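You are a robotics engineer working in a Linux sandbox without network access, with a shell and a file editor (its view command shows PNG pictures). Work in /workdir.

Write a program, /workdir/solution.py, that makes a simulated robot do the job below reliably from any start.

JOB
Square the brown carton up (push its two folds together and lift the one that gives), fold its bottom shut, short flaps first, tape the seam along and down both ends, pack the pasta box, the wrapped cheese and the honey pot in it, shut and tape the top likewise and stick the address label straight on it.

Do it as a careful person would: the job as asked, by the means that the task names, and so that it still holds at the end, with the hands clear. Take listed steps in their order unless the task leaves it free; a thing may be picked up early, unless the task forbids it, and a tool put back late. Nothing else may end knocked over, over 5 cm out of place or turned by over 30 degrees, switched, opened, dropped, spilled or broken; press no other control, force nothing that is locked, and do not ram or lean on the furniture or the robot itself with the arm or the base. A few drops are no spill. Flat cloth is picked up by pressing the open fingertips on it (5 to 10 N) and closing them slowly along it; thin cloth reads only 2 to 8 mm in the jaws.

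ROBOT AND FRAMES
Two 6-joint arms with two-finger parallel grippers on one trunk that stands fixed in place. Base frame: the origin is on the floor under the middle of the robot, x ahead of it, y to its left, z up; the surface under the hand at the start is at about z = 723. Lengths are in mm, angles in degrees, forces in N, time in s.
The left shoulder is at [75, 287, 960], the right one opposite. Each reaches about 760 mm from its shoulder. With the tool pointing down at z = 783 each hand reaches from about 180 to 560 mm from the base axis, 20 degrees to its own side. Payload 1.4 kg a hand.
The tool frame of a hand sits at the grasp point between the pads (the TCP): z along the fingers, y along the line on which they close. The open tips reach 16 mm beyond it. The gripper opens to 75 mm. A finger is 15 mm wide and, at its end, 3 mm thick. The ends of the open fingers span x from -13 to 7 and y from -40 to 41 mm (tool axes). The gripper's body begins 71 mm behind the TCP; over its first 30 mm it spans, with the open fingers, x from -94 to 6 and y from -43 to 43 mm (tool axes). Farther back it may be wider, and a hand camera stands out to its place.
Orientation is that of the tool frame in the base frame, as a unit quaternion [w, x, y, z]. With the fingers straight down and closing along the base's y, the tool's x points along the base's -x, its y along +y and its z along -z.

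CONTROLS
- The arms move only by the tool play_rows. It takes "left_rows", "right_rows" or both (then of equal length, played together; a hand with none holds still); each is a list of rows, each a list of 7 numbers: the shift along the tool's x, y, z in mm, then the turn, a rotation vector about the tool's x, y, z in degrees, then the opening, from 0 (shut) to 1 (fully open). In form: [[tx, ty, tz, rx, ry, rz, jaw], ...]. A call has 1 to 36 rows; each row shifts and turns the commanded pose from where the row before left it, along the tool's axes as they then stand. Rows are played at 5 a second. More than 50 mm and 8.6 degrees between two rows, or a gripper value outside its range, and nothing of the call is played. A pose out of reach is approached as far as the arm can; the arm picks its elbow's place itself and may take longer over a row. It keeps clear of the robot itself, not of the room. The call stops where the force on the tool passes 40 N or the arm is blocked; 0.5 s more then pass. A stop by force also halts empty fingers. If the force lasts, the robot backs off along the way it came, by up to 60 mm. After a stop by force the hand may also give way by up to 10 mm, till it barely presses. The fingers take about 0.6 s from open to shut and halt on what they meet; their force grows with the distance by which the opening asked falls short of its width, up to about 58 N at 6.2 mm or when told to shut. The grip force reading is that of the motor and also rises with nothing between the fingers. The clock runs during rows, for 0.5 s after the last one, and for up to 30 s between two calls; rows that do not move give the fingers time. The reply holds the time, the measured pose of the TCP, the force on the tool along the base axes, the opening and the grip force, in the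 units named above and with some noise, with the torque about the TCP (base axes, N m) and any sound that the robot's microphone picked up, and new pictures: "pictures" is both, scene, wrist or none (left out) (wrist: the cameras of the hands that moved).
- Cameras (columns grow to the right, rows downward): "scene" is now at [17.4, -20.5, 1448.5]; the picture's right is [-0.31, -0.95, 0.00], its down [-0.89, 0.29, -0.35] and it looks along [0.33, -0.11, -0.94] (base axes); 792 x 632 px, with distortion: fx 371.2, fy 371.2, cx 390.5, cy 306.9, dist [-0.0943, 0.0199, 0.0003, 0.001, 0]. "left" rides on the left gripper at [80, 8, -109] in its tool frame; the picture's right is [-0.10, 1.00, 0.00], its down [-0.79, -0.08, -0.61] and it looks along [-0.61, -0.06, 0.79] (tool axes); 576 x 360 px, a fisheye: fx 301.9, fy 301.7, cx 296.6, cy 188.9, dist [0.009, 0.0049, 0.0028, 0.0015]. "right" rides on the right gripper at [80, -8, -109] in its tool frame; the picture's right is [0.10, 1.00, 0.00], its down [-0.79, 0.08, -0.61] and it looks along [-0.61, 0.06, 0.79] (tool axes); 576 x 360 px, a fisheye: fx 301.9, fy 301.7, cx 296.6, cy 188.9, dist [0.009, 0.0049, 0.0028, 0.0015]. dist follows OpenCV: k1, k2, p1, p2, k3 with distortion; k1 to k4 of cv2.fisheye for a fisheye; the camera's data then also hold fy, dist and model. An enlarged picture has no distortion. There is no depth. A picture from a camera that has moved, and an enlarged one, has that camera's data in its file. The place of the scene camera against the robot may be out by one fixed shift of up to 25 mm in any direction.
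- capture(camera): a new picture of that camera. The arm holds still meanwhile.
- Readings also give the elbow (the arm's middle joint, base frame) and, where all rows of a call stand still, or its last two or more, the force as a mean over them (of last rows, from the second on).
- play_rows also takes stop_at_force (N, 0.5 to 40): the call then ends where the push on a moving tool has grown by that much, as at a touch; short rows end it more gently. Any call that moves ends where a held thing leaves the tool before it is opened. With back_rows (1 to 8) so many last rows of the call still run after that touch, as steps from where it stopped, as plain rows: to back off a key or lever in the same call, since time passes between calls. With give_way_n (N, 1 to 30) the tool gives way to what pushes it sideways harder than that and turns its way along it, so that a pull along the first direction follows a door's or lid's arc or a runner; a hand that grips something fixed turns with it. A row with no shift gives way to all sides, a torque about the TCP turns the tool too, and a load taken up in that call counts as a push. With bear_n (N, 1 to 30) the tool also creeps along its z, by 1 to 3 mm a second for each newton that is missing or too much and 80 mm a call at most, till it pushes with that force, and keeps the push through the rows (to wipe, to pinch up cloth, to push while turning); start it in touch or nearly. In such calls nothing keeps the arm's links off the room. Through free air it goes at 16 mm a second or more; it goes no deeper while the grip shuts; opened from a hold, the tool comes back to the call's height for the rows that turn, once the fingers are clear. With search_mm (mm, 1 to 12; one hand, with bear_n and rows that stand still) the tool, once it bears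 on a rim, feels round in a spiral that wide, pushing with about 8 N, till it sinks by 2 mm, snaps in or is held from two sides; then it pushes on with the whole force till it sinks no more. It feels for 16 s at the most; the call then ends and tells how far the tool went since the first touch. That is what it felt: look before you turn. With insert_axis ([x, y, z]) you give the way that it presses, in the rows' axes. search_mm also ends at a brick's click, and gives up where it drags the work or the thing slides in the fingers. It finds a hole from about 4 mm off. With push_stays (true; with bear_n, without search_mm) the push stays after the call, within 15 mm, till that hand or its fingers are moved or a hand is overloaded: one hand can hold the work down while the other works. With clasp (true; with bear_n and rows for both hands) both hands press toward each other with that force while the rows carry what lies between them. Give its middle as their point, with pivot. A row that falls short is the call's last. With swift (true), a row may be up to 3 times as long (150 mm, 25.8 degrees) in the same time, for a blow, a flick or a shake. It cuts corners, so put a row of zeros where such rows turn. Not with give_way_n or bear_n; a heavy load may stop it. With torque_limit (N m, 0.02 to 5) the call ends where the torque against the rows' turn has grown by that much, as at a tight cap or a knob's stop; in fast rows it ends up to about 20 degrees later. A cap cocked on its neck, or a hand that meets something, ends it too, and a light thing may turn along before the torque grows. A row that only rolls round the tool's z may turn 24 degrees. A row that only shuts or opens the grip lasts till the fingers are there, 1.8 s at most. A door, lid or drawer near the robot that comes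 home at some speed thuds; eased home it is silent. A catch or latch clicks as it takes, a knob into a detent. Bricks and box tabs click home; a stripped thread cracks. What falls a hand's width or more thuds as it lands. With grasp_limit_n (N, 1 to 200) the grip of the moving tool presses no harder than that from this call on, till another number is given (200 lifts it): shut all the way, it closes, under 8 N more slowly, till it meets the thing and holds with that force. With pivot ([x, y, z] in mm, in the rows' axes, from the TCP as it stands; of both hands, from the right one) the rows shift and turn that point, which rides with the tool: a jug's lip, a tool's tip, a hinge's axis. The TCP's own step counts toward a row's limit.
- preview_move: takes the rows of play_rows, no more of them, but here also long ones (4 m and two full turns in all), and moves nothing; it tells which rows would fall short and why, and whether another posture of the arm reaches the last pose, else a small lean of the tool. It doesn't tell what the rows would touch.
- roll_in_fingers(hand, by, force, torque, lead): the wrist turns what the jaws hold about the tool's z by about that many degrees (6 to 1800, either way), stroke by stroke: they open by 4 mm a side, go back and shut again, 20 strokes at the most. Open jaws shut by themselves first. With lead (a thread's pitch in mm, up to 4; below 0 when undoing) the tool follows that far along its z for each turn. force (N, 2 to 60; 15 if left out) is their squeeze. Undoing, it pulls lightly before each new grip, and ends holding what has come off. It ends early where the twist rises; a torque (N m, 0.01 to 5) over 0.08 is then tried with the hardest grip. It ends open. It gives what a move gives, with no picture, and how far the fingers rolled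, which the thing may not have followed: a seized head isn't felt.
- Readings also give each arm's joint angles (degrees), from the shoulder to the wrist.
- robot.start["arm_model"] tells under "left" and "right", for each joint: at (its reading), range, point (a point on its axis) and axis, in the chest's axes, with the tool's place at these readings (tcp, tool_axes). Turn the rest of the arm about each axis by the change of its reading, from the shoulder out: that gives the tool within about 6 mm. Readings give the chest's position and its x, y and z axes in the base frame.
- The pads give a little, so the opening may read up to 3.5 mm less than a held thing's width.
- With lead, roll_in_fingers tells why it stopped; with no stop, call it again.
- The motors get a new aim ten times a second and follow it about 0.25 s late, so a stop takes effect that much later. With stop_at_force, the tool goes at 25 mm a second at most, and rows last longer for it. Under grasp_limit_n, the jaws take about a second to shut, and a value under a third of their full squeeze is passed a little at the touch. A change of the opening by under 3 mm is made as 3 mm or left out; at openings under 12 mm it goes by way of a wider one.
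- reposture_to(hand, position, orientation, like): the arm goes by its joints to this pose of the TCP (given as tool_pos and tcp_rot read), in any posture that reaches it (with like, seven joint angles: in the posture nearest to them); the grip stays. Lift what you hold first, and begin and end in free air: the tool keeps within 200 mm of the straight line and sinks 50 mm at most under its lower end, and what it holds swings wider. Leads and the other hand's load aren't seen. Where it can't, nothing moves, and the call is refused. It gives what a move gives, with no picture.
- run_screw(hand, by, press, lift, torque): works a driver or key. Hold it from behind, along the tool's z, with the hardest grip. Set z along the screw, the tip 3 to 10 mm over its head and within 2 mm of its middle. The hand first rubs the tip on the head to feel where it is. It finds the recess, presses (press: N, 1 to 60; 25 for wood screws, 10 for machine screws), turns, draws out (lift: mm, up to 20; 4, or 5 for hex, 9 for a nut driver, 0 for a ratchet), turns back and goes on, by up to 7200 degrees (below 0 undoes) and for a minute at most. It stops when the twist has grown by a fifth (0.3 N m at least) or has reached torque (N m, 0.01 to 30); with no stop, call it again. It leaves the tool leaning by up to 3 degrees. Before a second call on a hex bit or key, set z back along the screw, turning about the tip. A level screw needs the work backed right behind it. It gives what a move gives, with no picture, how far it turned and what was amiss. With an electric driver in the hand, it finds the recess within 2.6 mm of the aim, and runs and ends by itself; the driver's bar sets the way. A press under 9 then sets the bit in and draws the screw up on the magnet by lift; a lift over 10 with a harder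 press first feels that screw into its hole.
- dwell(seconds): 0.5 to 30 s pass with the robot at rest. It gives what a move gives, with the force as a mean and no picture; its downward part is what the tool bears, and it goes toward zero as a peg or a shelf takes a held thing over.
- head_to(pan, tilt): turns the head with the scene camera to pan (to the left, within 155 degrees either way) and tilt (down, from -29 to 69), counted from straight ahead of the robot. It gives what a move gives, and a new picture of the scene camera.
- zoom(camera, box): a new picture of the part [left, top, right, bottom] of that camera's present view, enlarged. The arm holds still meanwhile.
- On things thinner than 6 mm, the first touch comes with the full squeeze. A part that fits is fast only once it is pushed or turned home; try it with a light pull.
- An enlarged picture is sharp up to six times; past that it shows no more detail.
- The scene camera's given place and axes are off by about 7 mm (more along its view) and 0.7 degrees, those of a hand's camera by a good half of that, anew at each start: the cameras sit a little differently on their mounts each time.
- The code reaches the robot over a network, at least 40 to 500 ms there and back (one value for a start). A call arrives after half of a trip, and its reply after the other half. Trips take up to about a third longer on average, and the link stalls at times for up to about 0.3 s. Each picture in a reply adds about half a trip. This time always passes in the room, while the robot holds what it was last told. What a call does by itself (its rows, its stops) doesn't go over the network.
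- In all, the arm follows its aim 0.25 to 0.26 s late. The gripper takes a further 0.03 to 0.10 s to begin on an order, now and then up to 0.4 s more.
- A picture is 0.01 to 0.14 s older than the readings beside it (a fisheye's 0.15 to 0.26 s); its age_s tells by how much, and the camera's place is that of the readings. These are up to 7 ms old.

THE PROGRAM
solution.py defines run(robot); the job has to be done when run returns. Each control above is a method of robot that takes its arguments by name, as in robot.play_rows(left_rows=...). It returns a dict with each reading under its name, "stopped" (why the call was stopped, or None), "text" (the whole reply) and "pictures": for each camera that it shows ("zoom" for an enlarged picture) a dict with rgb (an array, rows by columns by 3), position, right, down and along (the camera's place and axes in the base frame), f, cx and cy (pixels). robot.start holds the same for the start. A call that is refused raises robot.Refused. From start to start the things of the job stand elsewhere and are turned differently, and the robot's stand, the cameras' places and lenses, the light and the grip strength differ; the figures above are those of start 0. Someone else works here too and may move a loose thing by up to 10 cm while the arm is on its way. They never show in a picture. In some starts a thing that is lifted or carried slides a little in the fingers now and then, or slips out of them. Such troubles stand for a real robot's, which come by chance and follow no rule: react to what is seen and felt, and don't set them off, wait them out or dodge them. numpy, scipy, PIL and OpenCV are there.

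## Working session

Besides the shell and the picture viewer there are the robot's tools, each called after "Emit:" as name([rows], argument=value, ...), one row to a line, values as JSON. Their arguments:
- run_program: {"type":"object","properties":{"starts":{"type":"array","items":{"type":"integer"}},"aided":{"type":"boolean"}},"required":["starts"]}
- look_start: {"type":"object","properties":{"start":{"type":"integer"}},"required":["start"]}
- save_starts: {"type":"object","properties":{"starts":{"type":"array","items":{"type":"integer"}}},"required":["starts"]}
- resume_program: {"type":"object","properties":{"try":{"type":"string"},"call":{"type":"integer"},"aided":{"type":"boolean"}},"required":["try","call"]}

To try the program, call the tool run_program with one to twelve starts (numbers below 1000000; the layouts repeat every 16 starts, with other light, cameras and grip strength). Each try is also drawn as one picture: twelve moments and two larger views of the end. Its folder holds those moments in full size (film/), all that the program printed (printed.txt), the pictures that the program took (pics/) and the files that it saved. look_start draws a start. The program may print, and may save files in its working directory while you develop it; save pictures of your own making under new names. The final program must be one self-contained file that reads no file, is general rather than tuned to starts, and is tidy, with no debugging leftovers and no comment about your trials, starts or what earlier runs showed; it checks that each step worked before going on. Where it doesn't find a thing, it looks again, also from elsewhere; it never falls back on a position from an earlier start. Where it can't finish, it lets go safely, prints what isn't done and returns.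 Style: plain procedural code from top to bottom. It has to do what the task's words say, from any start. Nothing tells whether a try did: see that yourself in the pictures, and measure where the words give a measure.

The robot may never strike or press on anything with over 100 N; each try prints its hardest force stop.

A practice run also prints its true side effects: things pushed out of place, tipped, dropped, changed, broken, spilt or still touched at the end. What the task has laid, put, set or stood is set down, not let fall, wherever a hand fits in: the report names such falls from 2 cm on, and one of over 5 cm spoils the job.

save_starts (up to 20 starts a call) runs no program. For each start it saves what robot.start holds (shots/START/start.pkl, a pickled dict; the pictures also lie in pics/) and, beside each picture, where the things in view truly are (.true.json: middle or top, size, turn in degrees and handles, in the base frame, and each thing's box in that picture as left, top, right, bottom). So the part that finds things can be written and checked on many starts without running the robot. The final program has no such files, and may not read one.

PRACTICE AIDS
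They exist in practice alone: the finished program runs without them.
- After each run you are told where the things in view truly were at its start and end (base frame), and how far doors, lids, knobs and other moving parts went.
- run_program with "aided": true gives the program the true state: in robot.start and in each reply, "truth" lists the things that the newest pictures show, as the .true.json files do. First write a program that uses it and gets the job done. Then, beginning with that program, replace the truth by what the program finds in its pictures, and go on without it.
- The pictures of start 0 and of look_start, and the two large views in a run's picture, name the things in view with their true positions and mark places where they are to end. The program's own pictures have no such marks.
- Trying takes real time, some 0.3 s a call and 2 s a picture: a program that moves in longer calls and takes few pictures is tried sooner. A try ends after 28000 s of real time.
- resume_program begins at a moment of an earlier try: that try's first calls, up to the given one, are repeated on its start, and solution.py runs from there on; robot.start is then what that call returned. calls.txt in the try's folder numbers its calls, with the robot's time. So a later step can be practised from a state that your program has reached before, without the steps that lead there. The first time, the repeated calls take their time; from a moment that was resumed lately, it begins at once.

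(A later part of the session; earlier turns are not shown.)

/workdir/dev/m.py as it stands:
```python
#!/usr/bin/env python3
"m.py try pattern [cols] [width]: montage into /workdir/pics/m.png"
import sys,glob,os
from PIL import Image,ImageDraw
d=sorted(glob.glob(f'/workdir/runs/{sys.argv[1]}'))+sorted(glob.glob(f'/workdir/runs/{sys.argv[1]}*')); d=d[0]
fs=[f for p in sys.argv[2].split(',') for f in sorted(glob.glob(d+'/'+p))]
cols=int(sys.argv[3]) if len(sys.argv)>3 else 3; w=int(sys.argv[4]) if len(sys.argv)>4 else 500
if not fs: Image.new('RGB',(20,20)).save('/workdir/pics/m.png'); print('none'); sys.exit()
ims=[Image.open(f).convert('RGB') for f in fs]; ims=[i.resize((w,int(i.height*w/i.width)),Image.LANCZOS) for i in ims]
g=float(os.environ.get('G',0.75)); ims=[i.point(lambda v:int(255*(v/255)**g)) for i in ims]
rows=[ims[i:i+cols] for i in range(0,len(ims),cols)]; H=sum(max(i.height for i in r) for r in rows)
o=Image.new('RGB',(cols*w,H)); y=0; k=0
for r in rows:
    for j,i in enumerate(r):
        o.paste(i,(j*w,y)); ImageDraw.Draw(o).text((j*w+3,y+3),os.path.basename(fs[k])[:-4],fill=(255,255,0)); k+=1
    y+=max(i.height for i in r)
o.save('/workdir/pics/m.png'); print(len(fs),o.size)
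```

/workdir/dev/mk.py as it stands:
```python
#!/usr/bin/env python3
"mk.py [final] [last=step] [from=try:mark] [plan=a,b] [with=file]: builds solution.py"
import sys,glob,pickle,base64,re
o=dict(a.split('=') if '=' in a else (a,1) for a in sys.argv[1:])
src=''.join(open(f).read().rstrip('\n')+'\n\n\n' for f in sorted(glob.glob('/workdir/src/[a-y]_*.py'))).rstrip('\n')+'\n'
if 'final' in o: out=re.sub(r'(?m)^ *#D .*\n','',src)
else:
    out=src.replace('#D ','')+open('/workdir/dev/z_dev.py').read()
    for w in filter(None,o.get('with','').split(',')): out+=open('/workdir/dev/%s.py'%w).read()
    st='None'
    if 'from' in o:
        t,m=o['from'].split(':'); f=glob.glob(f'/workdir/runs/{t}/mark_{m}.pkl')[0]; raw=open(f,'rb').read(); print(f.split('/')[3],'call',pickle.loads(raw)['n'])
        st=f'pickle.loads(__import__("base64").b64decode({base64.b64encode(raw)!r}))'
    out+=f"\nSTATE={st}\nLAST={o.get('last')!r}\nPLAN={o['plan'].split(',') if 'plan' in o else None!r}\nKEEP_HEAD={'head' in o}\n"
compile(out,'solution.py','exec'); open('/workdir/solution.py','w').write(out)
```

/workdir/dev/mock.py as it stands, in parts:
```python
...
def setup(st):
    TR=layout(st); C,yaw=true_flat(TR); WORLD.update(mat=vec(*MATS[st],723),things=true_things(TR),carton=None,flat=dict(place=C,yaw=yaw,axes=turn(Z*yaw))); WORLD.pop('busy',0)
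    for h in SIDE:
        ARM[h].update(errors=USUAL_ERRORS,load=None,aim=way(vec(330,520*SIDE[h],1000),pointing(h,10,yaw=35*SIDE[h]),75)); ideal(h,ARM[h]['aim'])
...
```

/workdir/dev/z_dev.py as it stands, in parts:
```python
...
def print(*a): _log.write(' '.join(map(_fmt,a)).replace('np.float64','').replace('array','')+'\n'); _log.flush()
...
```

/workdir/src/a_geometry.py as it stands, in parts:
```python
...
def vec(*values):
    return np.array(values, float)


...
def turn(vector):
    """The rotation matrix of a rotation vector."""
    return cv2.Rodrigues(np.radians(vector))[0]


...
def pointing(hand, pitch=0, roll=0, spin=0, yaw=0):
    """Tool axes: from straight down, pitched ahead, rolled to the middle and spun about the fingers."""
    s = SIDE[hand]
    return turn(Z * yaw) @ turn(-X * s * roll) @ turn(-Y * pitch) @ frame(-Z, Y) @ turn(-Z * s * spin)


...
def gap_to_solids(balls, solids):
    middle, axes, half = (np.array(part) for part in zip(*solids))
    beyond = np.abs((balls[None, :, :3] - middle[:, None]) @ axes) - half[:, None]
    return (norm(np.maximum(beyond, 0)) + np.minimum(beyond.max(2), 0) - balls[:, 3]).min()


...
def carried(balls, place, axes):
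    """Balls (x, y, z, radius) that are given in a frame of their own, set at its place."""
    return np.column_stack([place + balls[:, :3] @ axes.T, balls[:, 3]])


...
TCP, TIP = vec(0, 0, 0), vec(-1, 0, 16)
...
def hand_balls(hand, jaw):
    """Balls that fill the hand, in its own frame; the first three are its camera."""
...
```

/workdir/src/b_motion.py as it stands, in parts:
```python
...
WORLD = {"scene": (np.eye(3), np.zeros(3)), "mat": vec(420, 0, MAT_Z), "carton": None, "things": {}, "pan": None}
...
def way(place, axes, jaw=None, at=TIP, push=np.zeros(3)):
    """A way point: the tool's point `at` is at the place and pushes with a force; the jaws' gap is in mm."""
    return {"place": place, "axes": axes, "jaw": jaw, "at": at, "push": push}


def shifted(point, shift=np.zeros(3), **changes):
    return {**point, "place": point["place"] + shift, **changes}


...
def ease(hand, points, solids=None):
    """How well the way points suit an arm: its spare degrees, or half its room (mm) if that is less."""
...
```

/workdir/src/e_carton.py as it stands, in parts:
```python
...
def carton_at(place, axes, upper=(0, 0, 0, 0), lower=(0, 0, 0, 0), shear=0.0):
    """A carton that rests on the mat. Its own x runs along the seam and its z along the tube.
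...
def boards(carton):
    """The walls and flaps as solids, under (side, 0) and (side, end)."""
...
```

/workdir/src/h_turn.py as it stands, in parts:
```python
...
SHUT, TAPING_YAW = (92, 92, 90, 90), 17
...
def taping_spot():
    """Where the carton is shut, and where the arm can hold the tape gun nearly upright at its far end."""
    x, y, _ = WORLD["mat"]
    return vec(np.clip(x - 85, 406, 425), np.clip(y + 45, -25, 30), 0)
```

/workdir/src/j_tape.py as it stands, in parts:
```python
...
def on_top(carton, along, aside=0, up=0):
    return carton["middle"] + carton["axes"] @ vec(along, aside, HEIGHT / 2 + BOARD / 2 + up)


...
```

```bash
cd /workdir && cut -c1-200 runs/084_start5/log.txt; ls runs/084_start5/*.jpg
```

```text
  saw tape gu 1 [ 315. -360.] -4 err [-2. -6.] 0 0.88 0.95 118
  saw tape gu 0 [ 314. -360.] -3 err [-3. -6.] 1 0.69 0.60 76
     shift [-0.1 -0.1  0. ]
  inhand [-0.8 -1.7 -6.1 -1. ] 0.88 75 21.8 ('true', ([ 31. ,   5.5, -20.9]), ([-80.7,  18.5,  46.2]))
  inhand [-0.9 -1.8 -6.5 -1.3] 0.91 75 21.8 ('true', ([ 31. ,   5.5, -20.9]), ([-80.7,  18.5,  46.2]))
  inhand [-0.9 -1.6 -6.8 -1.1] 0.93 75 21.8 ('true', ([ 32.1,   4.9, -21.8]), ([-80.4,  18. ,  47.1]))
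  carton #165 [401.  16. 854.] yaw 21 sh 3 [98. 98. 58. 52.] 0.73 0.73 | [402.  20. 854.] yaw 21 wall 88 B 99 100 54 53 T 0 -0 -2 7
  hold #169 [-3.  1. -7.] 43.9 | [400.  21. 854.] yaw 21 wall 88 B 99 100 90 90 T 0 -0 -1 6
  track 0.80 64 [-0.5  0.5  0. ] -0.3 | [400.  16. 854.] 21 [400.  21. 854.] yaw 21
  inhand [-0.5 -1.6 -4.2 -0.8] 0.79 75 21.8 ('true', ([ 34.2,   1.1, -15.5]), ([-81.7,  17.1,  45.8]))
  wall #178 11 -42.0 22 read [122.   5. -46.] true [137.   1. -45.] rip 0 0 | [400.  22. 854.] yaw 21 88 B 99 100 90 90 T 0 -0 -1 6
  wall #180 11 -32.5 22 read [119.   4. -37.] true [137.  -0. -37.] rip 0 0 | [400.  20. 855.] yaw 21 88 B 99 100 90 90 T 0 -0 -2 6
  wall #182 11 -23.0 24 read [118.   4. -33.] true [135.   0. -35.] rip 0 0 | [399.  20. 856.] yaw 21 88 B 99 100 90 90 T 0 -0 -2 6
  wall #184 11 -13.5 24 read [118.   5. -18.] true [134.  -1. -16.] rip 1 0 | [400.  22. 854.] yaw 21 88 B 99 100 90 90 T 0 -0 -1 6
  wall #186 11 -4.0 24 read [118.   5.  -8.] true [136.  -1.  -7.] rip 1 0 | [400.  22. 854.] yaw 21 88 B 99 100 90 90 T 0 -0 -1 6
  edge #188 14 read [102.   8.  13.] true [100.   6.  10.] rip 2 0 | [400.  22. 854.] yaw 21 88 B 99 100 90 90 T 0 -0 -1 6
  roll #191 78 18 read [87.  3.  9.] true [84.  2. 10.] rip 3 0 | [400.  20. 854.] yaw 21 88 B 99 100 90 91 T 0 -0 -2 7
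  roll #193 55 18 read [60.  4.  8.] true [58.  5. 11.] rip 4 0 | [400.  20. 854.] yaw 21 88 B 99 100 90 91 T 0 -0 -2 7
  roll #197 10 26 read [164.  -1.  21.] true [45.  4.  1.] rip 5 0 | [518.  57. 879.] yaw 24 88 B 99 100 90 90 T 1 -0 -2 6
  track 0.56 187 [-7.5 -9.9  0. ] 2.3 | [506.  49. 854.] 23 [504.  55. 854.] yaw 23
  roll #203 -25 44 read [-26.   1.   6.] true [-24.   1.  10.] rip 7 0 | [504.  56. 854.] yaw 23 88 B 99 100 90 90 T 1 -0 -2 5
  roll #205 -65 50 read [-66.  -1.   5.] true [-63.  -3.  10.] rip 8 0 | [504.  56. 854.] yaw 23 88 B 99 100 90 90 T 1 -0 -2 5
  roll #207 -108 55 read [-108.   -1.    4.] true [-104.   -4.   10.] rip 9 0 | [504.  56. 854.] yaw 23 88 B 99 100 90 90 T 1 -0 -2 5
  corner #211 -128 read [-162.   -9.  -35.] true [-165.   -5.  -34.] rip 9 0 | [507.  50. 854.] yaw 23 88 B 99 100 90 90 T 1 -0 -8 5
  wall #214 -20 read [-127.   -6.  -13.] true [-137.    2.  -19.] rip 10 0 | [507.  50. 854.] yaw 24 88 B 99 100 90 90 T 1 -0 -8 5
  wall #216 -32 read [-127.   -7.  -22.] true [-137.    2.  -28.] rip 11 0 | [507.  50. 854.] yaw 24 88 B 99 100 90 90 T 1 -0 -8 5
  wall #218 -44 read [-127.   -6.  -35.] true [-137.    2.  -40.] rip 11 0 | [507.  50. 854.] yaw 24 88 B 99 100 90 90 T 1 -0 -8 5
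  wall #220 -54 read [-127.   -6.  -45.] true [-136.    2.  -50.] rip 12 0 | [507.  50. 854.] yaw 24 88 B 99 100 90 90 T 1 -0 -8 5
  TEXT 221 heard: snap
  cut #222 44 read [-118.   -2.  -39.] true [-137.    6.  -50.] rip 12 1 | [507.  50. 854.] yaw 24 88 B 99 100 90 90 T 1 -0 -8 5
  gun down [ 1. -1. -0.] [-3.  1.  8.]
  carton #236 [502.  55. 854.] yaw 24 sh 4 [92. 92. 96. 59.] 0.64 0.64 | [502.  60. 854.] yaw 24 wall 88 B 99 100 90 90 T 1 -0 -0 5
MARK tape_bottom 237 t 545
END
runs/084_start5/s153_tapegun.jpg
runs/084_start5/s157_inhand.jpg
runs/084_start5/s159_inhand.jpg
runs/084_start5/s162_inhand.jpg
runs/084_start5/s165_carton.jpg
runs/084_start5/s173_inhand.jpg
runs/084_start5/s236_carton.jpg
```

View /workdir/runs/084_start5/s236_carton.jpg

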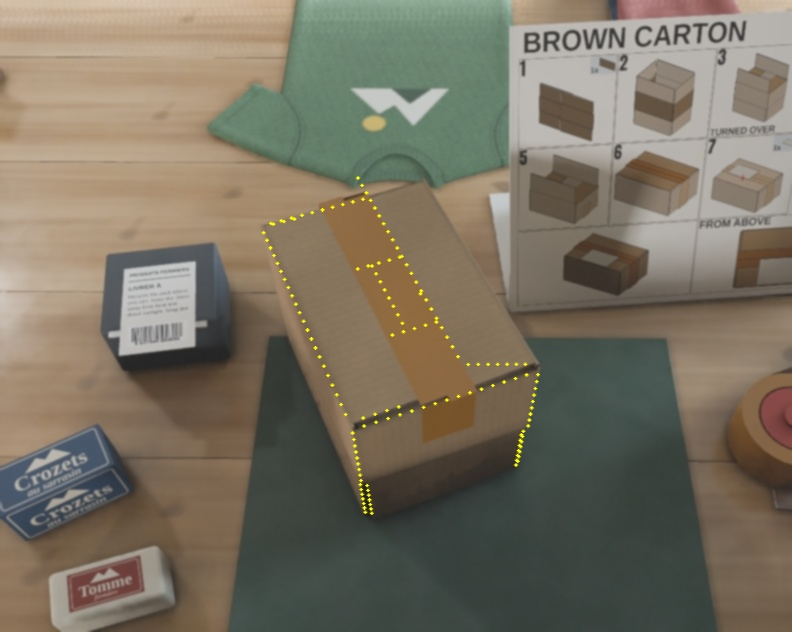

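```bash
cd /workdir && cat dev/x3.py; cat src/c_seeing.py | sed -n 1,140p
```

```text
def ends():
    c=WORLD['carton']; park()
    save('near',scene_picture(on_top(c,-122,0,-20),70))
    P=on_top(c,124,0,-25)
    # left camera from beyond the far end
    best=None
    for d in (150,120):
      for az in (30,45,60):
        for el in (20,35,50):
          for sp in range(-180,180,30):
            v=turn(Z*(yaw_of(c)+az))@vec(cos(el),0,sin(el))
            for tilt in (0,25):
              cam=turn(Z*0); A=frame(-v,Z)@turn(Z*sp)@turn(Y*(38-tilt))
              w=way(P+v*d,A,0,vec(80,8,-109)); e=ease('left',[w],obstacles())
              if e>4 and (best is None or (cos(az)*cos(el),e)>best[0]): best=((cos(az)*cos(el),e),w)
    print('  view',best and best[0])
    if best: travel('left',best[1],rest=1); save('far',hand_picture('left')); park()
def leaflet():
    save('leaf',scene_picture(vec(790,-180,780),110))
# ---------------------------------------------------------------- pictures

def picture_from(data, hand=None):
    """A picture with its camera set where it truly is, its slopes, and the parts of the robot in its way."""
    eye, axes = vec(*data["position"]), np.column_stack([data["right"], data["down"], data["along"]])
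    light = np.log(cv2.GaussianBlur(data["rgb"].astype(np.float32), (0, 0), 1.1) + 12)
    channels = np.dstack([light.mean(2), 2.5 * (light[..., 0] - light[..., 1]), 2 * (light[..., 1] - light[..., 2])])
    balls = {h: body_balls(h, read_joints(h), read_gap(h), loaded=False) for h in SIDE}
    picture = {"light": light, "slopes": [cv2.Sobel(channels, cv2.CV_32F, 1 - k, k, scale=1 / 8) for k in (0, 1)],
               "size": vec(*light.shape[1::-1]), "focal": vec(data["f"], data.get("fy", data["f"])),
               "centre": vec(data["cx"], data["cy"]), "dist": data.get("dist"), "fisheye": data.get("model") == "fisheye"}
    if hand is None:
        picture.update(eye=WORLD["scene"][0] @ eye + WORLD["scene"][1], axes=WORLD["scene"][0] @ axes)
    else:
        place, tool = read_pose(hand)
        picture.update(hand=hand, joints=read_joints(hand), mount=(tool.T @ (eye - place), tool.T @ axes))
        picture["eye"], picture["axes"] = hand_camera(picture, ARM[hand]["errors"])
        balls[hand] = balls[hand][3:]
    return {**picture, "robot": np.vstack(list(balls.values()))}


def hand_camera(picture, errors):
    """Place and axes of a hand's camera; the last six errors are those of its mount."""
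    place, tool = true_pose(picture["hand"], picture["joints"], errors)
    return place + tool @ (picture["mount"][0] + errors[11:14]), tool @ turn(errors[14:17]) @ picture["mount"][1]


def project(picture, points):
    seen = (points - picture["eye"]) @ picture["axes"]
    flat, k = seen[..., :2], picture["dist"]
    if picture["fisheye"]:
        radius = norm(flat)[..., None] + 1e-9
        angle = np.arctan2(radius, seen[..., 2:])
        flat = flat / radius * angle * np.polyval([*k[::-1], 1], angle ** 2)
    else:
        flat = flat / np.maximum(seen[..., 2:], 1)
        if k is not None and len(k):
            flat = flat * np.polyval([k[1], k[0], 1], (flat ** 2).sum(-1, keepdims=True))
    return picture["centre"] + picture["focal"] * flat


def scene_picture(place, half):
    """An enlarged picture from the scene camera that reaches `half` mm to either side of a place."""
    whole = WORLD["view"]
    reach = np.minimum(half * whole["focal"][0] / ((place - whole["eye"]) @ whole["axes"][:, 2]), whole["size"] / 2 - 1)
    middle = np.clip(project(whole, place), reach, whole["size"] - reach)
    box = [int(v) for v in (*(middle - reach), *(middle + reach))]
    return picture_from(call("zoom", camera="scene", box=box)["pictures"]["zoom"])


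def hand_picture(hand):
    return picture_from(call("capture", camera=hand)["pictures"][hand], hand)


def in_view(picture, points, solids):
    """Which points are in the picture, and behind neither the solids nor the robot."""
    pixels, rays = project(picture, points), points - picture["eye"]
    seen = (pixels > 3).all(1) & (pixels < picture["size"] - 4).all(1) & (rays @ picture["axes"][:, 2] > 10)
    for middle, axes, half in solids:
        start, step, half = (picture["eye"] - middle) @ axes, rays @ axes + 1e-9, np.maximum(half - 0.8, 0.05)
        a, b = (-half - start) / step, (half - start) / step
        enter, leave = np.minimum(a, b).max(1), np.maximum(a, b).min(1)
        seen &= (enter >= leave) | (enter > 1 - 2 / norm(rays)) | (leave < 0)
    to_balls, length = picture["robot"][:, :3] - picture["eye"], norm(rays)[:, None]
    along = rays / length @ to_balls.T
    nearest = np.clip(along, 0, length)
    return seen & ((to_balls ** 2).sum(1) - 2 * nearest * along + nearest ** 2 > (picture["robot"][:, 3] + 3) ** 2).all(1)


def normals_in(picture, points, tangents):
    """The pixels of edge points, and the edges' normals there."""
    pixels = project(picture, points)
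    run = project(picture, points + tangents) - pixels
    return pixels, run[:, ::-1] * (1, -1) / (norm(run)[:, None] + 1e-9)


def clearness(slope):
    slope = np.maximum(slope, 0)
    return slope ** 2 / (slope ** 2 + 0.02 ** 2)


def edge_peaks(picture, pixels, normals, reach, count):
    """Offsets (px) and clearness of the clearest edges along the normals through the pixels."""
    steps, tangents = np.arange(-reach - 1, reach + 2), normals[:, ::-1] * (-1, 1)
    spots = pixels[:, None] + normals[:, None] * steps[:, None]
    gx, gy = (np.mean([cv2.remap(slope, (spots + side * tangents[:, None]).astype(np.float32), None, cv2.INTER_LINEAR)
                       for side in (-3, 0, 3)], 0) for slope in picture["slopes"])
    across, along = (norm(gx * d[:, 0, None, None] + gy * d[:, 1, None, None]) for d in (normals, tangents))
    before, here, after = across[:, :-2], across[:, 1:-1], across[:, 2:]
    height = np.where((here > before) & (here >= after), here - 1.5 * along[:, 1:-1], 0)
    offset = np.clip(steps[1:-1] + 0.5 * (before - after) / np.minimum(before - 2 * here + after, -1e-9), -reach, reach)
    best = np.argsort(-height, 1)[:, :count]
    return np.take_along_axis(offset, best, 1), clearness(np.take_along_axis(height, best, 1))


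def fit(picture, model, guess, spread, tries=150):
    """Finds the values, within about `spread` of the guess, that lay a model's edges on those in the picture.

    model(values) gives edge points, their tangents and the solids that may hide them. The result holds
    the values, their covariance, the count of points in view and the share of these that met an edge.
    """
    dice, eye = np.random.default_rng(0), np.eye(len(guess))
    found = np.zeros(len(guess))
    for stage, (widest, starts) in enumerate(((70, tries), (25, tries // 2), (6, 8), (4, 8))):
        values = guess + found * spread
        points, tangents, solids = model(values)
        seen = in_view(picture, points, solids)
        if seen.sum() < 8:
            return {"values": values, "covariance": np.diag(spread ** 2), "count": 0, "share": 0.0}
        pixels, normals = normals_in(picture, points[seen], tangents[seen])
        gain = np.column_stack([((project(picture, model(values + 0.01 * spread * e)[0][seen]) - pixels) * normals).sum(1)
                                for e in eye]) / 0.01
        reach = int(np.clip(2.2 * np.percentile(norm(gain), 75), 4, widest))
        offsets, clear = edge_peaks(picture, pixels, normals, reach, 7 if stage < 2 else 3)
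        squares = (gain[:, :, None] * gain[:, None, :]).reshape(len(gain), -1)
        trials = dice.normal(size=(starts, len(guess)))
        trials *= (1, dice.random(trials.shape) < 0.3, 0.05, 0.03)[stage]
        trials[0] = 0
        for blur in ((7, 7, 5, 5, 3.5, 3.5, 2.5, 2.5, 1.8, 1.8), (4, 3, 2.5, 2.5, 1.8, 1.8), (2.5, 1.8, 1.3, 1.3, 1.3))[min(stage, 2)]:
            weights = clear * np.exp(-0.5 * ((offsets - (trials @ gain.T)[..., None]) / blur) ** 2)
            targets, weights = offsets[np.arange(len(gain)), weights.argmax(2)], weights.max(2)
            best = (weights.sum(1) - ((trials + found) ** 2).sum(1)).argmax()
            firmness = (weights @ squares).reshape(-1, *eye.shape) / blur ** 2 + 2 * eye
            trials = np.linalg.solve(firmness, ((weights * targets) @ gain / blur ** 2 - 2 * found)[..., None])[..., 0]
        found = found + trials[best]
    return {"values": guess + found * spread, "covariance": np.linalg.inv(firmness[best]) * np.outer(spread, spread),
            "count": int(seen.sum()), "share": float(weights[best].mean())}


def edge_maps(picture, slack):
    """For eight directions, how clear an edge runs that way within `slack` pixels of each pixel."""
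    gx, gy = picture["slopes"]
    xx, xy, yy = (cv2.blur((a * b).sum(2), (3, 3)) for a, b in ((gx, gx), (gx, gy), (gy, gy)))
    maps = []
    for angle in np.arange(8) * 22.5:
        across = np.maximum(xx * cos(angle) ** 2 + xy * sin(2 * angle) + yy * sin(angle) ** 2, 0)
        clear = clearness(np.sqrt(across) - 2.5 * np.sqrt(np.maximum(xx + yy - across, 0))).astype(np.float32)
        maps.append(cv2.GaussianBlur(cv2.dilate(clear, np.ones((slack + 1,) * 2)), (0, 0), 0.4 * slack + 0.3))
    return np.array(maps)
```

```bash
cd /workdir && python dev/mk.py from=084_start5:tape_bottom plan=ends,turn_over with=x3; cat dev/new.py dev/n9.py dev/mock.py
```

```text
084_start5 call 237
"offline: loads the new sources"
import glob,json,pickle,sys,time,os
for _f in sorted(glob.glob('/workdir/src/[a-y]_*.py')): exec(compile(open(_f).read(),_f,'exec'))
np.set_printoptions(precision=1,suppress=True,linewidth=220)
def raw(f):
    c=json.load(open(f[:-4]+'.json')); c['rgb']=cv2.imread(f)[:,:,::-1].copy(); return c
def blank():
    for h in SIDE: ARM[h].update(errors=np.zeros(17),trim=np.zeros(6),load=None)
    WORLD['scene']=(np.eye(3),np.zeros(3))
def set_reading(**poses):
    r=LINK['reading']=LINK['reading'] or {}
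    for h,(p,R,g) in poses.items():
        x,y,z,w=Rotation.from_matrix(R).as_quat(); r.update({h+'_tool_pos':list(p),h+'_tcp_rot':[w,x,y,z],h+'_finger_gap':g})
def parked(): set_reading(**{h:(vec(330,520*s,1010),pointing(h,10,yaw=35*s),75) for h,s in SIDE.items()})
def rgb_of(pic): return (255*(np.clip(np.exp(pic['light'])-12,0,255)/255)**0.7).astype(np.uint8)
def overlay(pic,pts,solids=(),size=400,pad=30,mark=True):
    seen=in_view(pic,pts,solids); uv=project(pic,pts); ok=uv[seen] if seen.sum()>3 else uv; lo,hi=ok.min(0)-pad,ok.max(0)+pad; c=(lo+hi)/2; s=size/(hi-lo).max()
    im=cv2.warpAffine(rgb_of(pic),np.array([[s,0,size/2-s*c[0]],[0,s,size/2-s*c[1]]]),(size,size),flags=cv2.INTER_AREA)
    for u,v in (uv[seen]-c)*s+size/2:
        if mark: cv2.circle(im,(int(u*8),int(v*8)),8,(255,255,0),-1,cv2.LINE_AA,3)
    return im
def sheet(ims,cols=4,labels=None):
    for i,l in enumerate(labels or []): cv2.putText(ims[i],str(l),(3,13),0,0.45,(0,255,255))
    ims=list(ims)+[ims[0]*0]*(-len(ims)%cols)
    cv2.imwrite('/workdir/pics/m.png',np.vstack([np.hstack(ims[i:i+cols]) for i in range(0,len(ims),cols)])[:,:,::-1])
MATS={0:(360,-115),1:(410,-65),2:(510,35),3:(510,85),4:(410,-65),5:(410,-15),6:(410,-15),7:(410,-15),8:(510,35),9:(510,85),10:(460,-15),11:(410,85),12:(510,-15),13:(460,-15),14:(410,-15),15:(410,35)}
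def layout(st): return pickle.load(open(f'/workdir/runs/06{4+st//8}_start{st}/D.pkl','rb'))['truth']
def true_flat(TR):
    g=lambda k:vec(*TR[k]['pivot']); yaw=heading(g('back top flap')+g('back bottom flap')-g('left top flap')-g('left bottom flap'))+90; v=turn(Z*yaw)@Y
    C=((g('back top flap')+g('back bottom flap'))/2+vec(*TR['back wall']['centre']))/2+v*80; D=((g('left top flap')+g('left bottom flap'))/2+vec(*TR['left wall']['centre']))/2-v*120
    return vec(*((C+D)/2)[:2],MAT_Z),yaw
blank()
NAMES={'pasta box':'pasta box','wrapped cheese':'wrapped cheese','honey pot':'honey pot','tape gun':'red tape gun','label':'address label'}
def true_things(TR):
    o={}
    for n,t in NAMES.items():
        e=TR[t]; P=vec(*(e['handles'][0] if 'gun' in n else e['centre'])[:2],720); yaw=e['yaw']+(90 if n=='label' else 0); A=turn(Z*yaw)
        o[n]=dict(place=P,axes=A,yaw=yaw,solids=placed(n,P,A)[2],share=0.8,colour=0.8,count=99)
    return o
exec(open('/workdir/dev/mock.py').read())
def track_carton(g): WORLD['carton']=g; return g
def confirmed(h,n): WORLD['busy']=n; return WORLD['things'][n]
def handle_seat(s): return np.zeros(4)
def check_gun(): pass
_g=read_gap
def read_gap(h): return 22 if h=='right' and sys._getframe(1).f_code.co_name=='take_gun' else _g(h)
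N=[0]
_ra=roller_at
def roller_at(c): return _ra(c)-(20*Z if sys._getframe(1).f_code.co_name=='end_tape' else 0)
def heard(s): N[0]+=1; return N[0]
def prep(): WORLD['carton']=dict(carton_at(taping_spot(),turn(Z*TAPING_YAW),(92,92,52,52),SHUT if 'top' in sys.argv else (0,0,0,0)),share=.6)
for st in [int(a) for a in sys.argv[1:] if a.isdigit()] or (0,1,3,5,6,9,11,12,14): dry(st,prep,[tape_seam]+([] if 'top' in sys.argv else [turn_over]))
"dry run: no physics; reports the least ease / room of each step"
exec(open('/workdir/dev/new.py').read())
if 'v' in sys.argv:
    _choose=choose
    def choose(c,w,enough=7):
        r=_choose(c,w,enough); print('    ',sys._getframe(1).f_code.co_name,str(r[0]).replace('np.float64',''),round(r[1])); return r
WORST={}; STEP=['']
def ideal(h,w):
    set_reading(**{h:(*chain(h,joints_at(h,w))[:2],max(w['jaw'],3))})
def note(k,v,info):
    if v<WORST.get((STEP[0],k),(99,))[0]: WORST[STEP[0],k]=(v,info)
def play(paths,rest=0,**o):
    who=sys._getframe(2).f_code.co_name if sys._getframe(1).f_code.co_name=='move' else sys._getframe(1).f_code.co_name
    n=len(next(iter(paths.values())))
    for k in list(range(0,n,2))+[n-1]:
        for h,p in paths.items(): ideal(h,p[k]); ARM[h]['aim']=p[k]
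        B={h:body_balls(h,read_joints(h),read_gap(h)) for h in SIDE}
        note('arms',gap_to_balls(*B.values()),who)
        for h,p in paths.items():
            note('spare',spare(h,led_joints(h,p[k])),who+h[0]+(' %s %s'%(p[k]['place'].round(),led_joints(h,p[k]).round()) if 'd' in sys.argv else '')); S=surroundings(but=WORLD.get('busy')); g=gap_to_solids(B[h],S); note('room',g,who+h[0]+(' %s %s'%(min(S,key=lambda s:gap_to_solids(B[h],[s]))[0].round(),min(B[h],key=lambda b:gap_to_solids(b[None],S)).round()) if 'd' in sys.argv and g<5 else ''))
def call(name,**k): return {'text':'','stopped':None}
def has_moved(c): return False
def look_at_carton(guess=None,**k):
    WORLD['carton']=dict(guess or WORLD['carton'],share=.6); park(); c=WORLD['carton']; P=carton_edges(c,[])[0]
    note('box',gap_to_solids(np.column_stack([P,0*P[:,0]]),surroundings()),''); return c
def find_thing(name): park(); return WORLD['things'][name]
def setup(st):
    TR=layout(st); C,yaw=true_flat(TR); WORLD.update(mat=vec(*MATS[st],723),things=true_things(TR),carton=None,flat=dict(place=C,yaw=yaw,axes=turn(Z*yaw))); WORLD.pop('busy',0)
    for h in SIDE:
        ARM[h].update(errors=USUAL_ERRORS,load=None,aim=way(vec(330,520*SIDE[h],1000),pointing(h,10,yaw=35*SIDE[h]),75)); ideal(h,ARM[h]['aim'])
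def dry(st,prep,steps):
    setup(st); WORST.clear(); prep(); o=[]
    for s in steps:
        STEP[0]=s.__name__
        try: s()
        except Trouble as e: o.append('FAIL %s %s'%(s.__name__,e)); break
    lim={'spare':4,'room':8,'arms':12,'box':5}
    print(st,*o,*['%s:%s %.0f %s;'%(k[0][:9],k[1],v,i) for k,(v,i) in WORST.items() if v<lim[k[1]]])
```

Emit:
resume_program(try="084_start5", call=237, aided=true)

```text
start 5: the program ran to its end; ended at 677 s after 50 calls; force stops 0; side effects: none; picture: runs/085_start5/film.png
truly, at the start (base frame, mm): brown carton middle [347.0, 25.0, 725.0], turned -69.0 degrees; pasta box middle [386.0, 386.0, 750.0], turned -60.0 degrees; brown carton inside top [306.0, 9.0, 806.0], turned -69.0 degrees; wrapped cheese middle [281.0, 316.0, 740.0], turned -72.0 degrees; honey pot middle [280.0, -481.0, 751.0], turned 53.0 degrees; address label middle [569.0, 312.0, 795.0], turned -81.0 degrees; brown carton front bottom flap middle [262.0, -8.0, 725.0], turned to 0.0 degrees (shut 90.0, open 0.0); brown carton left bottom flap middle [251.0, 30.0, 731.0], turned to 0.0 degrees (shut 90.0, open 0.0); brown carton back bottom flap middle [321.0, -157.0, 734.0], turned to 0.0 degrees (shut 90.0, open 0.0); brown carton left top flap middle [414.0, 94.0, 731.0], turned to 0.0 degrees (shut 90.0, open 0.0); brown carton left wall middle [333.0, 62.0, 731.0], turned to 2.0 degrees (shut 90.0, open 0.0); brown carton back wall middle [406.0, -124.0, 734.0], turned to 178.0 degrees (shut 90.0, open 0.0); brown carton front top flap middle [432.0, 58.0, 725.0], turned to 0.0 degrees (shut 90.0, open 0.0); brown carton back top flap middle [491.0, -90.0, 734.0], turned to 0.0 degrees (shut 90.0, open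 0.0); label feeder middle [595.0, 316.0, 757.0], turned -81.0 degrees; red tape gun middle [411.0, -343.0, 749.0], turned -4.0 degrees
truly, at the end (base frame, mm): brown carton middle [379.0, 107.0, 775.0], turned 17.0 degrees; pasta box middle [386.0, 386.0, 750.0], turned -60.0 degrees; brown carton inside top [403.0, 29.0, 731.0], turned 17.0 degrees; wrapped cheese middle [281.0, 316.0, 740.0], turned -72.0 degrees; honey pot middle [280.0, -481.0, 751.0], turned 53.0 degrees; address label middle [569.0, 312.0, 795.0], turned -81.0 degrees; red tape gun middle [413.0, -345.0, 749.0], turned -4.0 degrees; label feeder middle [595.0, 316.0, 757.0], turned -81.0 degrees; brown carton front top flap middle [378.0, 108.0, 867.0], turned to -1.4 degrees (shut 90.0, open 0.0)
truly, parts that move: brown carton front bottom flap turns from 90 (shut) to 0 (open) degrees: 0 at the start, 0 to 90.5 on the way, 90.4 at the end; brown carton left bottom flap turns from 90 (shut) to 0 (open) degrees: 0 at the start, 0 to 98.7 on the way, 95.3 at the end; brown carton back bottom flap turns from 90 (shut) to 0 (open) degrees: 0 at the start, 0 to 90.6 on the way, 90.4 at the end; brown carton left top flap turns from 90 (shut) to 0 (open) degrees: 0 at the start, 0 to 1.3 on the way, 1 at the end; brown carton left wall turns from 90 (shut) to 0 (open) degrees: 2 at the start, 2 to 87.6 on the way, 87.6 at the end; brown carton back wall turns from 90 (shut) to 0 (open) degrees: 178 at the start, 92.4 to 178 on the way, 92.4 at the end; brown carton front top flap turns from 90 (shut) to 0 (open) degrees: 0 at the start, -7.7 to 0 on the way, -1.4 at the end; brown carton back top flap turns from 90 (shut) to 0 (open) degrees: 0 at the start, 0 to 11.4 on the way, 3.9 at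 the end
```

```bash
cd /workdir && cut -c1-200 runs/085_start5/log.txt; python dev/m.py 085_start5 "s*.jpg" 3 500
```

```text
  view ((0.4698463103929543), (8.79572909271306))
MARK ends 243 t 563
  still 0.63 125 [0.4 0.1 0. ]
  fork #250 [  4. -10.   9.] [-2.  2.  0.] | [506.  58. 855.] yaw 24 wall 88 B 99 100 90 90 T 1 -0 -1 5
  air #252 [13. -4.  2.] [ 4. 11.  1.] | [558.  24. 913.] yaw -4 wall 88 B 99 99 90 90 T 1 -0 -1 5
  down #254 [ 28. -17.  17.] [24.  0. 14.] | [566.  16. 878.] yaw 6 wall 88 B 98 99 90 90 T 1 -0 -1 5
  carton #259 [579.   4. 850.] yaw -12 sh 2 [92. 92. 96. 59.] 0.24 0.41 | [581.  14. 846.] yaw 76 wall 88 B 97 98 90 90 T 1 -0 -1 5
  tumble ('left', (30.0), 60, 15) 25
  still 0.40 147 [ 0.2 -0.2 -0.1]
  pinch #265 2.9 [2. 0. 3.] | [597.   8. 853.] yaw -16 wall 88 B 97 98 90 90 T 1 -0 -1 5
  carried #268 2.9 [2. 1. 1.] | [413.  33. 833.] yaw 16 wall 88 B 96 97 90 90 T 1 -6 -1 5
  carton #273 [417.  33. 776.] yaw 16 sh -2 [-1.  1.  1.  3.] 0.76 0.76 | [417.  39. 776.] yaw 16 wall 88 B 95 96 90 90 T 1 0 -1 5
  swing (-10, 60) 38
  still 0.74 115 [ 0.3 -0.1  0. ]
  pinch #279 2.9 [-1. -1.  3.] | [417.  40. 776.] yaw 16 wall 88 B 95 96 90 90 T 1 0 -1 4
  carton #285 [405.  24. 776.] yaw 16 sh -3 [-1.  2. -3.  5.] 0.81 0.81 | [406.  30. 776.] yaw 17 wall 88 B 95 96 90 90 T 1 0 -1 4
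MARK turn_over 286 t 674
END
5 (1500, 796)
```

View /workdir/pics/m.png

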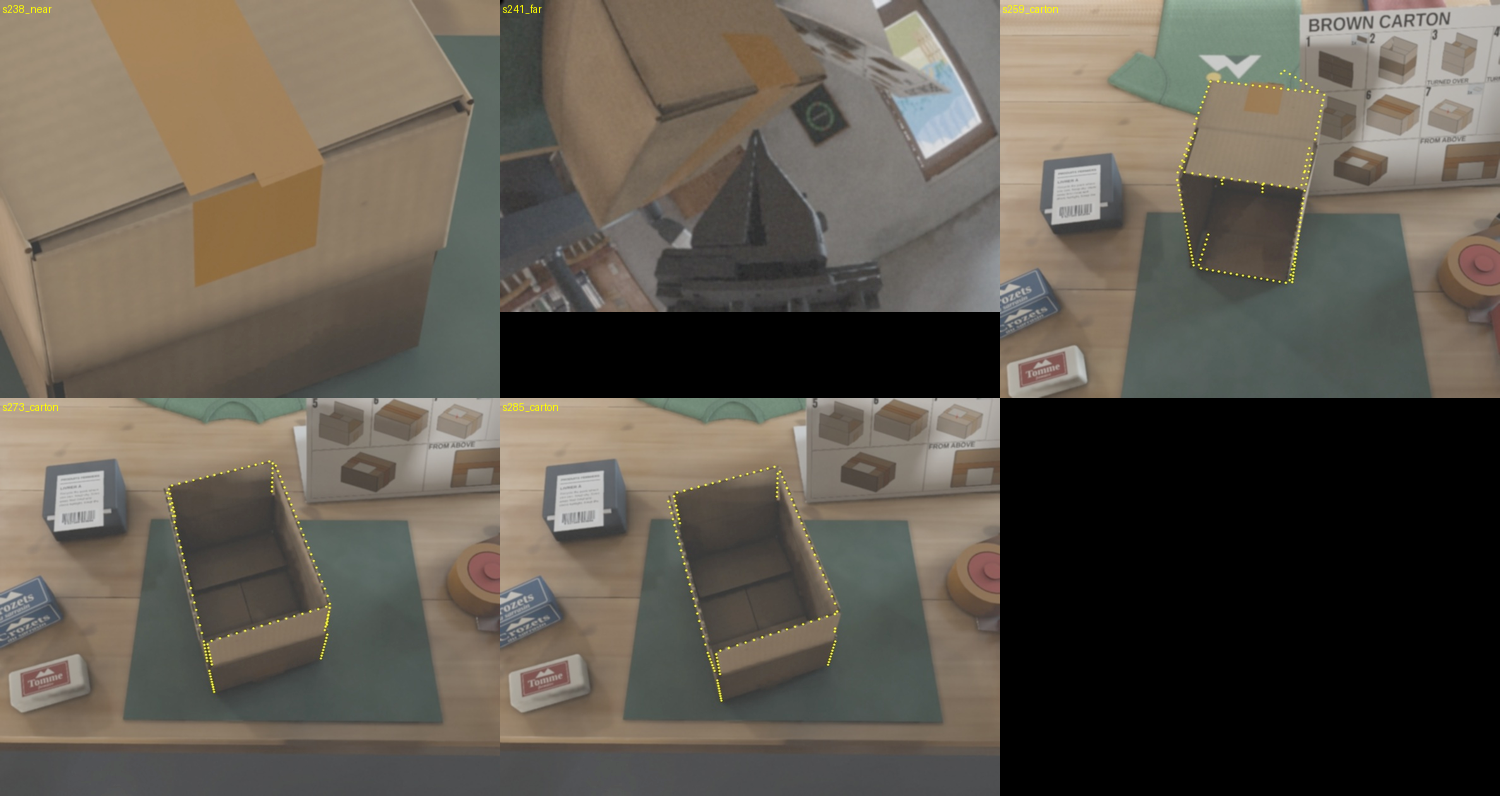

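```bash
cd /workdir && cat > dev/n14.py <<'E'
exec(open('/workdir/dev/mock.py').read())
import itertools
for st in (0,9):
  for low in ((0,0,0,0),SHUT):
    setup(st); c=WORLD['carton']=carton_at(taping_spot()+vec(-6,0,0),turn(Z*20),SHUT,low); seam=c['axes'][:,0]; out=[]
    for pitch,roll,spin,depth in itertools.product((10,20,30,40),(0,15,30,45,60),(-120,-90,-60,-30,0,60,90),(40,55,70,85)):
        if low[0] and depth>55: continue
        A=pointing('left',pitch,roll,spin,20); corner=TIP+vec(8,3,0)*np.tanh(4*seam@A)
        w=way(on_top(c,-124,0,-depth),A,0,corner,10*seam)
        b=carried(hand_balls('left',0),w['place']-A@corner,A); b=np.delete(b,[len(b)-18,len(b)-17,len(b)-16,len(b)-15],0)
        g=gap_to_solids(b,list(boards(c).values()))
        e=ease('left',[shifted(w,-15*seam,push=0*Z),w,shifted(w,115*seam)])
        if g>0 and e>2: out.append((depth,round(e),round(g),pitch,roll,spin))
    print(st,low[0],sorted(out,reverse=True)[:14])
E
python dev/n14.py
```

```text
0 0 [(85, 21, 0, 20, 0, -90), (85, 19, 0, 20, 15, -90), (85, 15, 6, 30, 0, -90), (85, 13, 6, 20, 15, -120), (85, 12, 6, 30, 15, -90), (85, 11, 6, 20, 30, -120), (85, 11, 6, 20, 0, -120), (85, 10, 8, 40, 0, -60), (85, 7, 12, 40, 0, -90), (85, 7, 1, 20, 45, -120), (85, 6, 11, 30, 30, -120), (85, 6, 11, 30, 15, -120), (85, 6, 1, 30, 15, -60), (85, 5, 12, 40, 15, -90)]
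0 92 [(55, 15, 0, 20, 0, -90), (55, 9, 6, 30, 0, -90), (55, 7, 6, 20, 0, -120), (55, 5, 0, 20, 15, -90), (55, 3, 6, 20, 15, -120), (40, 16, 1, 20, 0, -90), (40, 12, 0, 10, 15, -120), (40, 11, 2, 20, 0, -60), (40, 10, 0, 20, 15, -90), (40, 9, 6, 30, 0, -90), (40, 7, 6, 20, 0, -120), (40, 5, 6, 20, 15, -120), (40, 4, 6, 20, 30, -120), (40, 3, 12, 40, 0, -90)]
9 0 [(85, 30, 0, 20, 0, -90), (85, 27, 0, 20, 15, -90), (85, 23, 6, 30, 0, -90), (85, 20, 6, 30, 15, -90), (85, 20, 6, 20, 30, -120), (85, 20, 6, 20, 15, -120), (85, 20, 6, 20, 0, -120), (85, 16, 12, 40, 0, -90), (85, 14, 11, 30, 15, -120), (85, 14, 1, 20, 45, -120), (85, 13, 11, 30, 30, -120), (85, 13, 11, 30, 0, -120), (85, 12, 12, 40, 15, -90), (85, 10, 8, 40, 0, -60)]
9 92 [(55, 25, 0, 20, 0, -90), (55, 16, 6, 20, 0, -120), (55, 14, 6, 30, 0, -90), (55, 13, 6, 20, 15, -120), (55, 13, 0, 20, 15, -90), (55, 11, 11, 30, 0, -120), (55, 9, 6, 20, 30, -120), (55, 8, 11, 30, 15, -120), (55, 7, 0, 20, 30, -90), (55, 5, 11, 30, 30, -120), (55, 5, 6, 20, 45, -120), (55, 4, 0, 20, 45, -90), (55, 3, 12, 40, 0, -90), (55, 2, 6, 30, 15, -90)]
```

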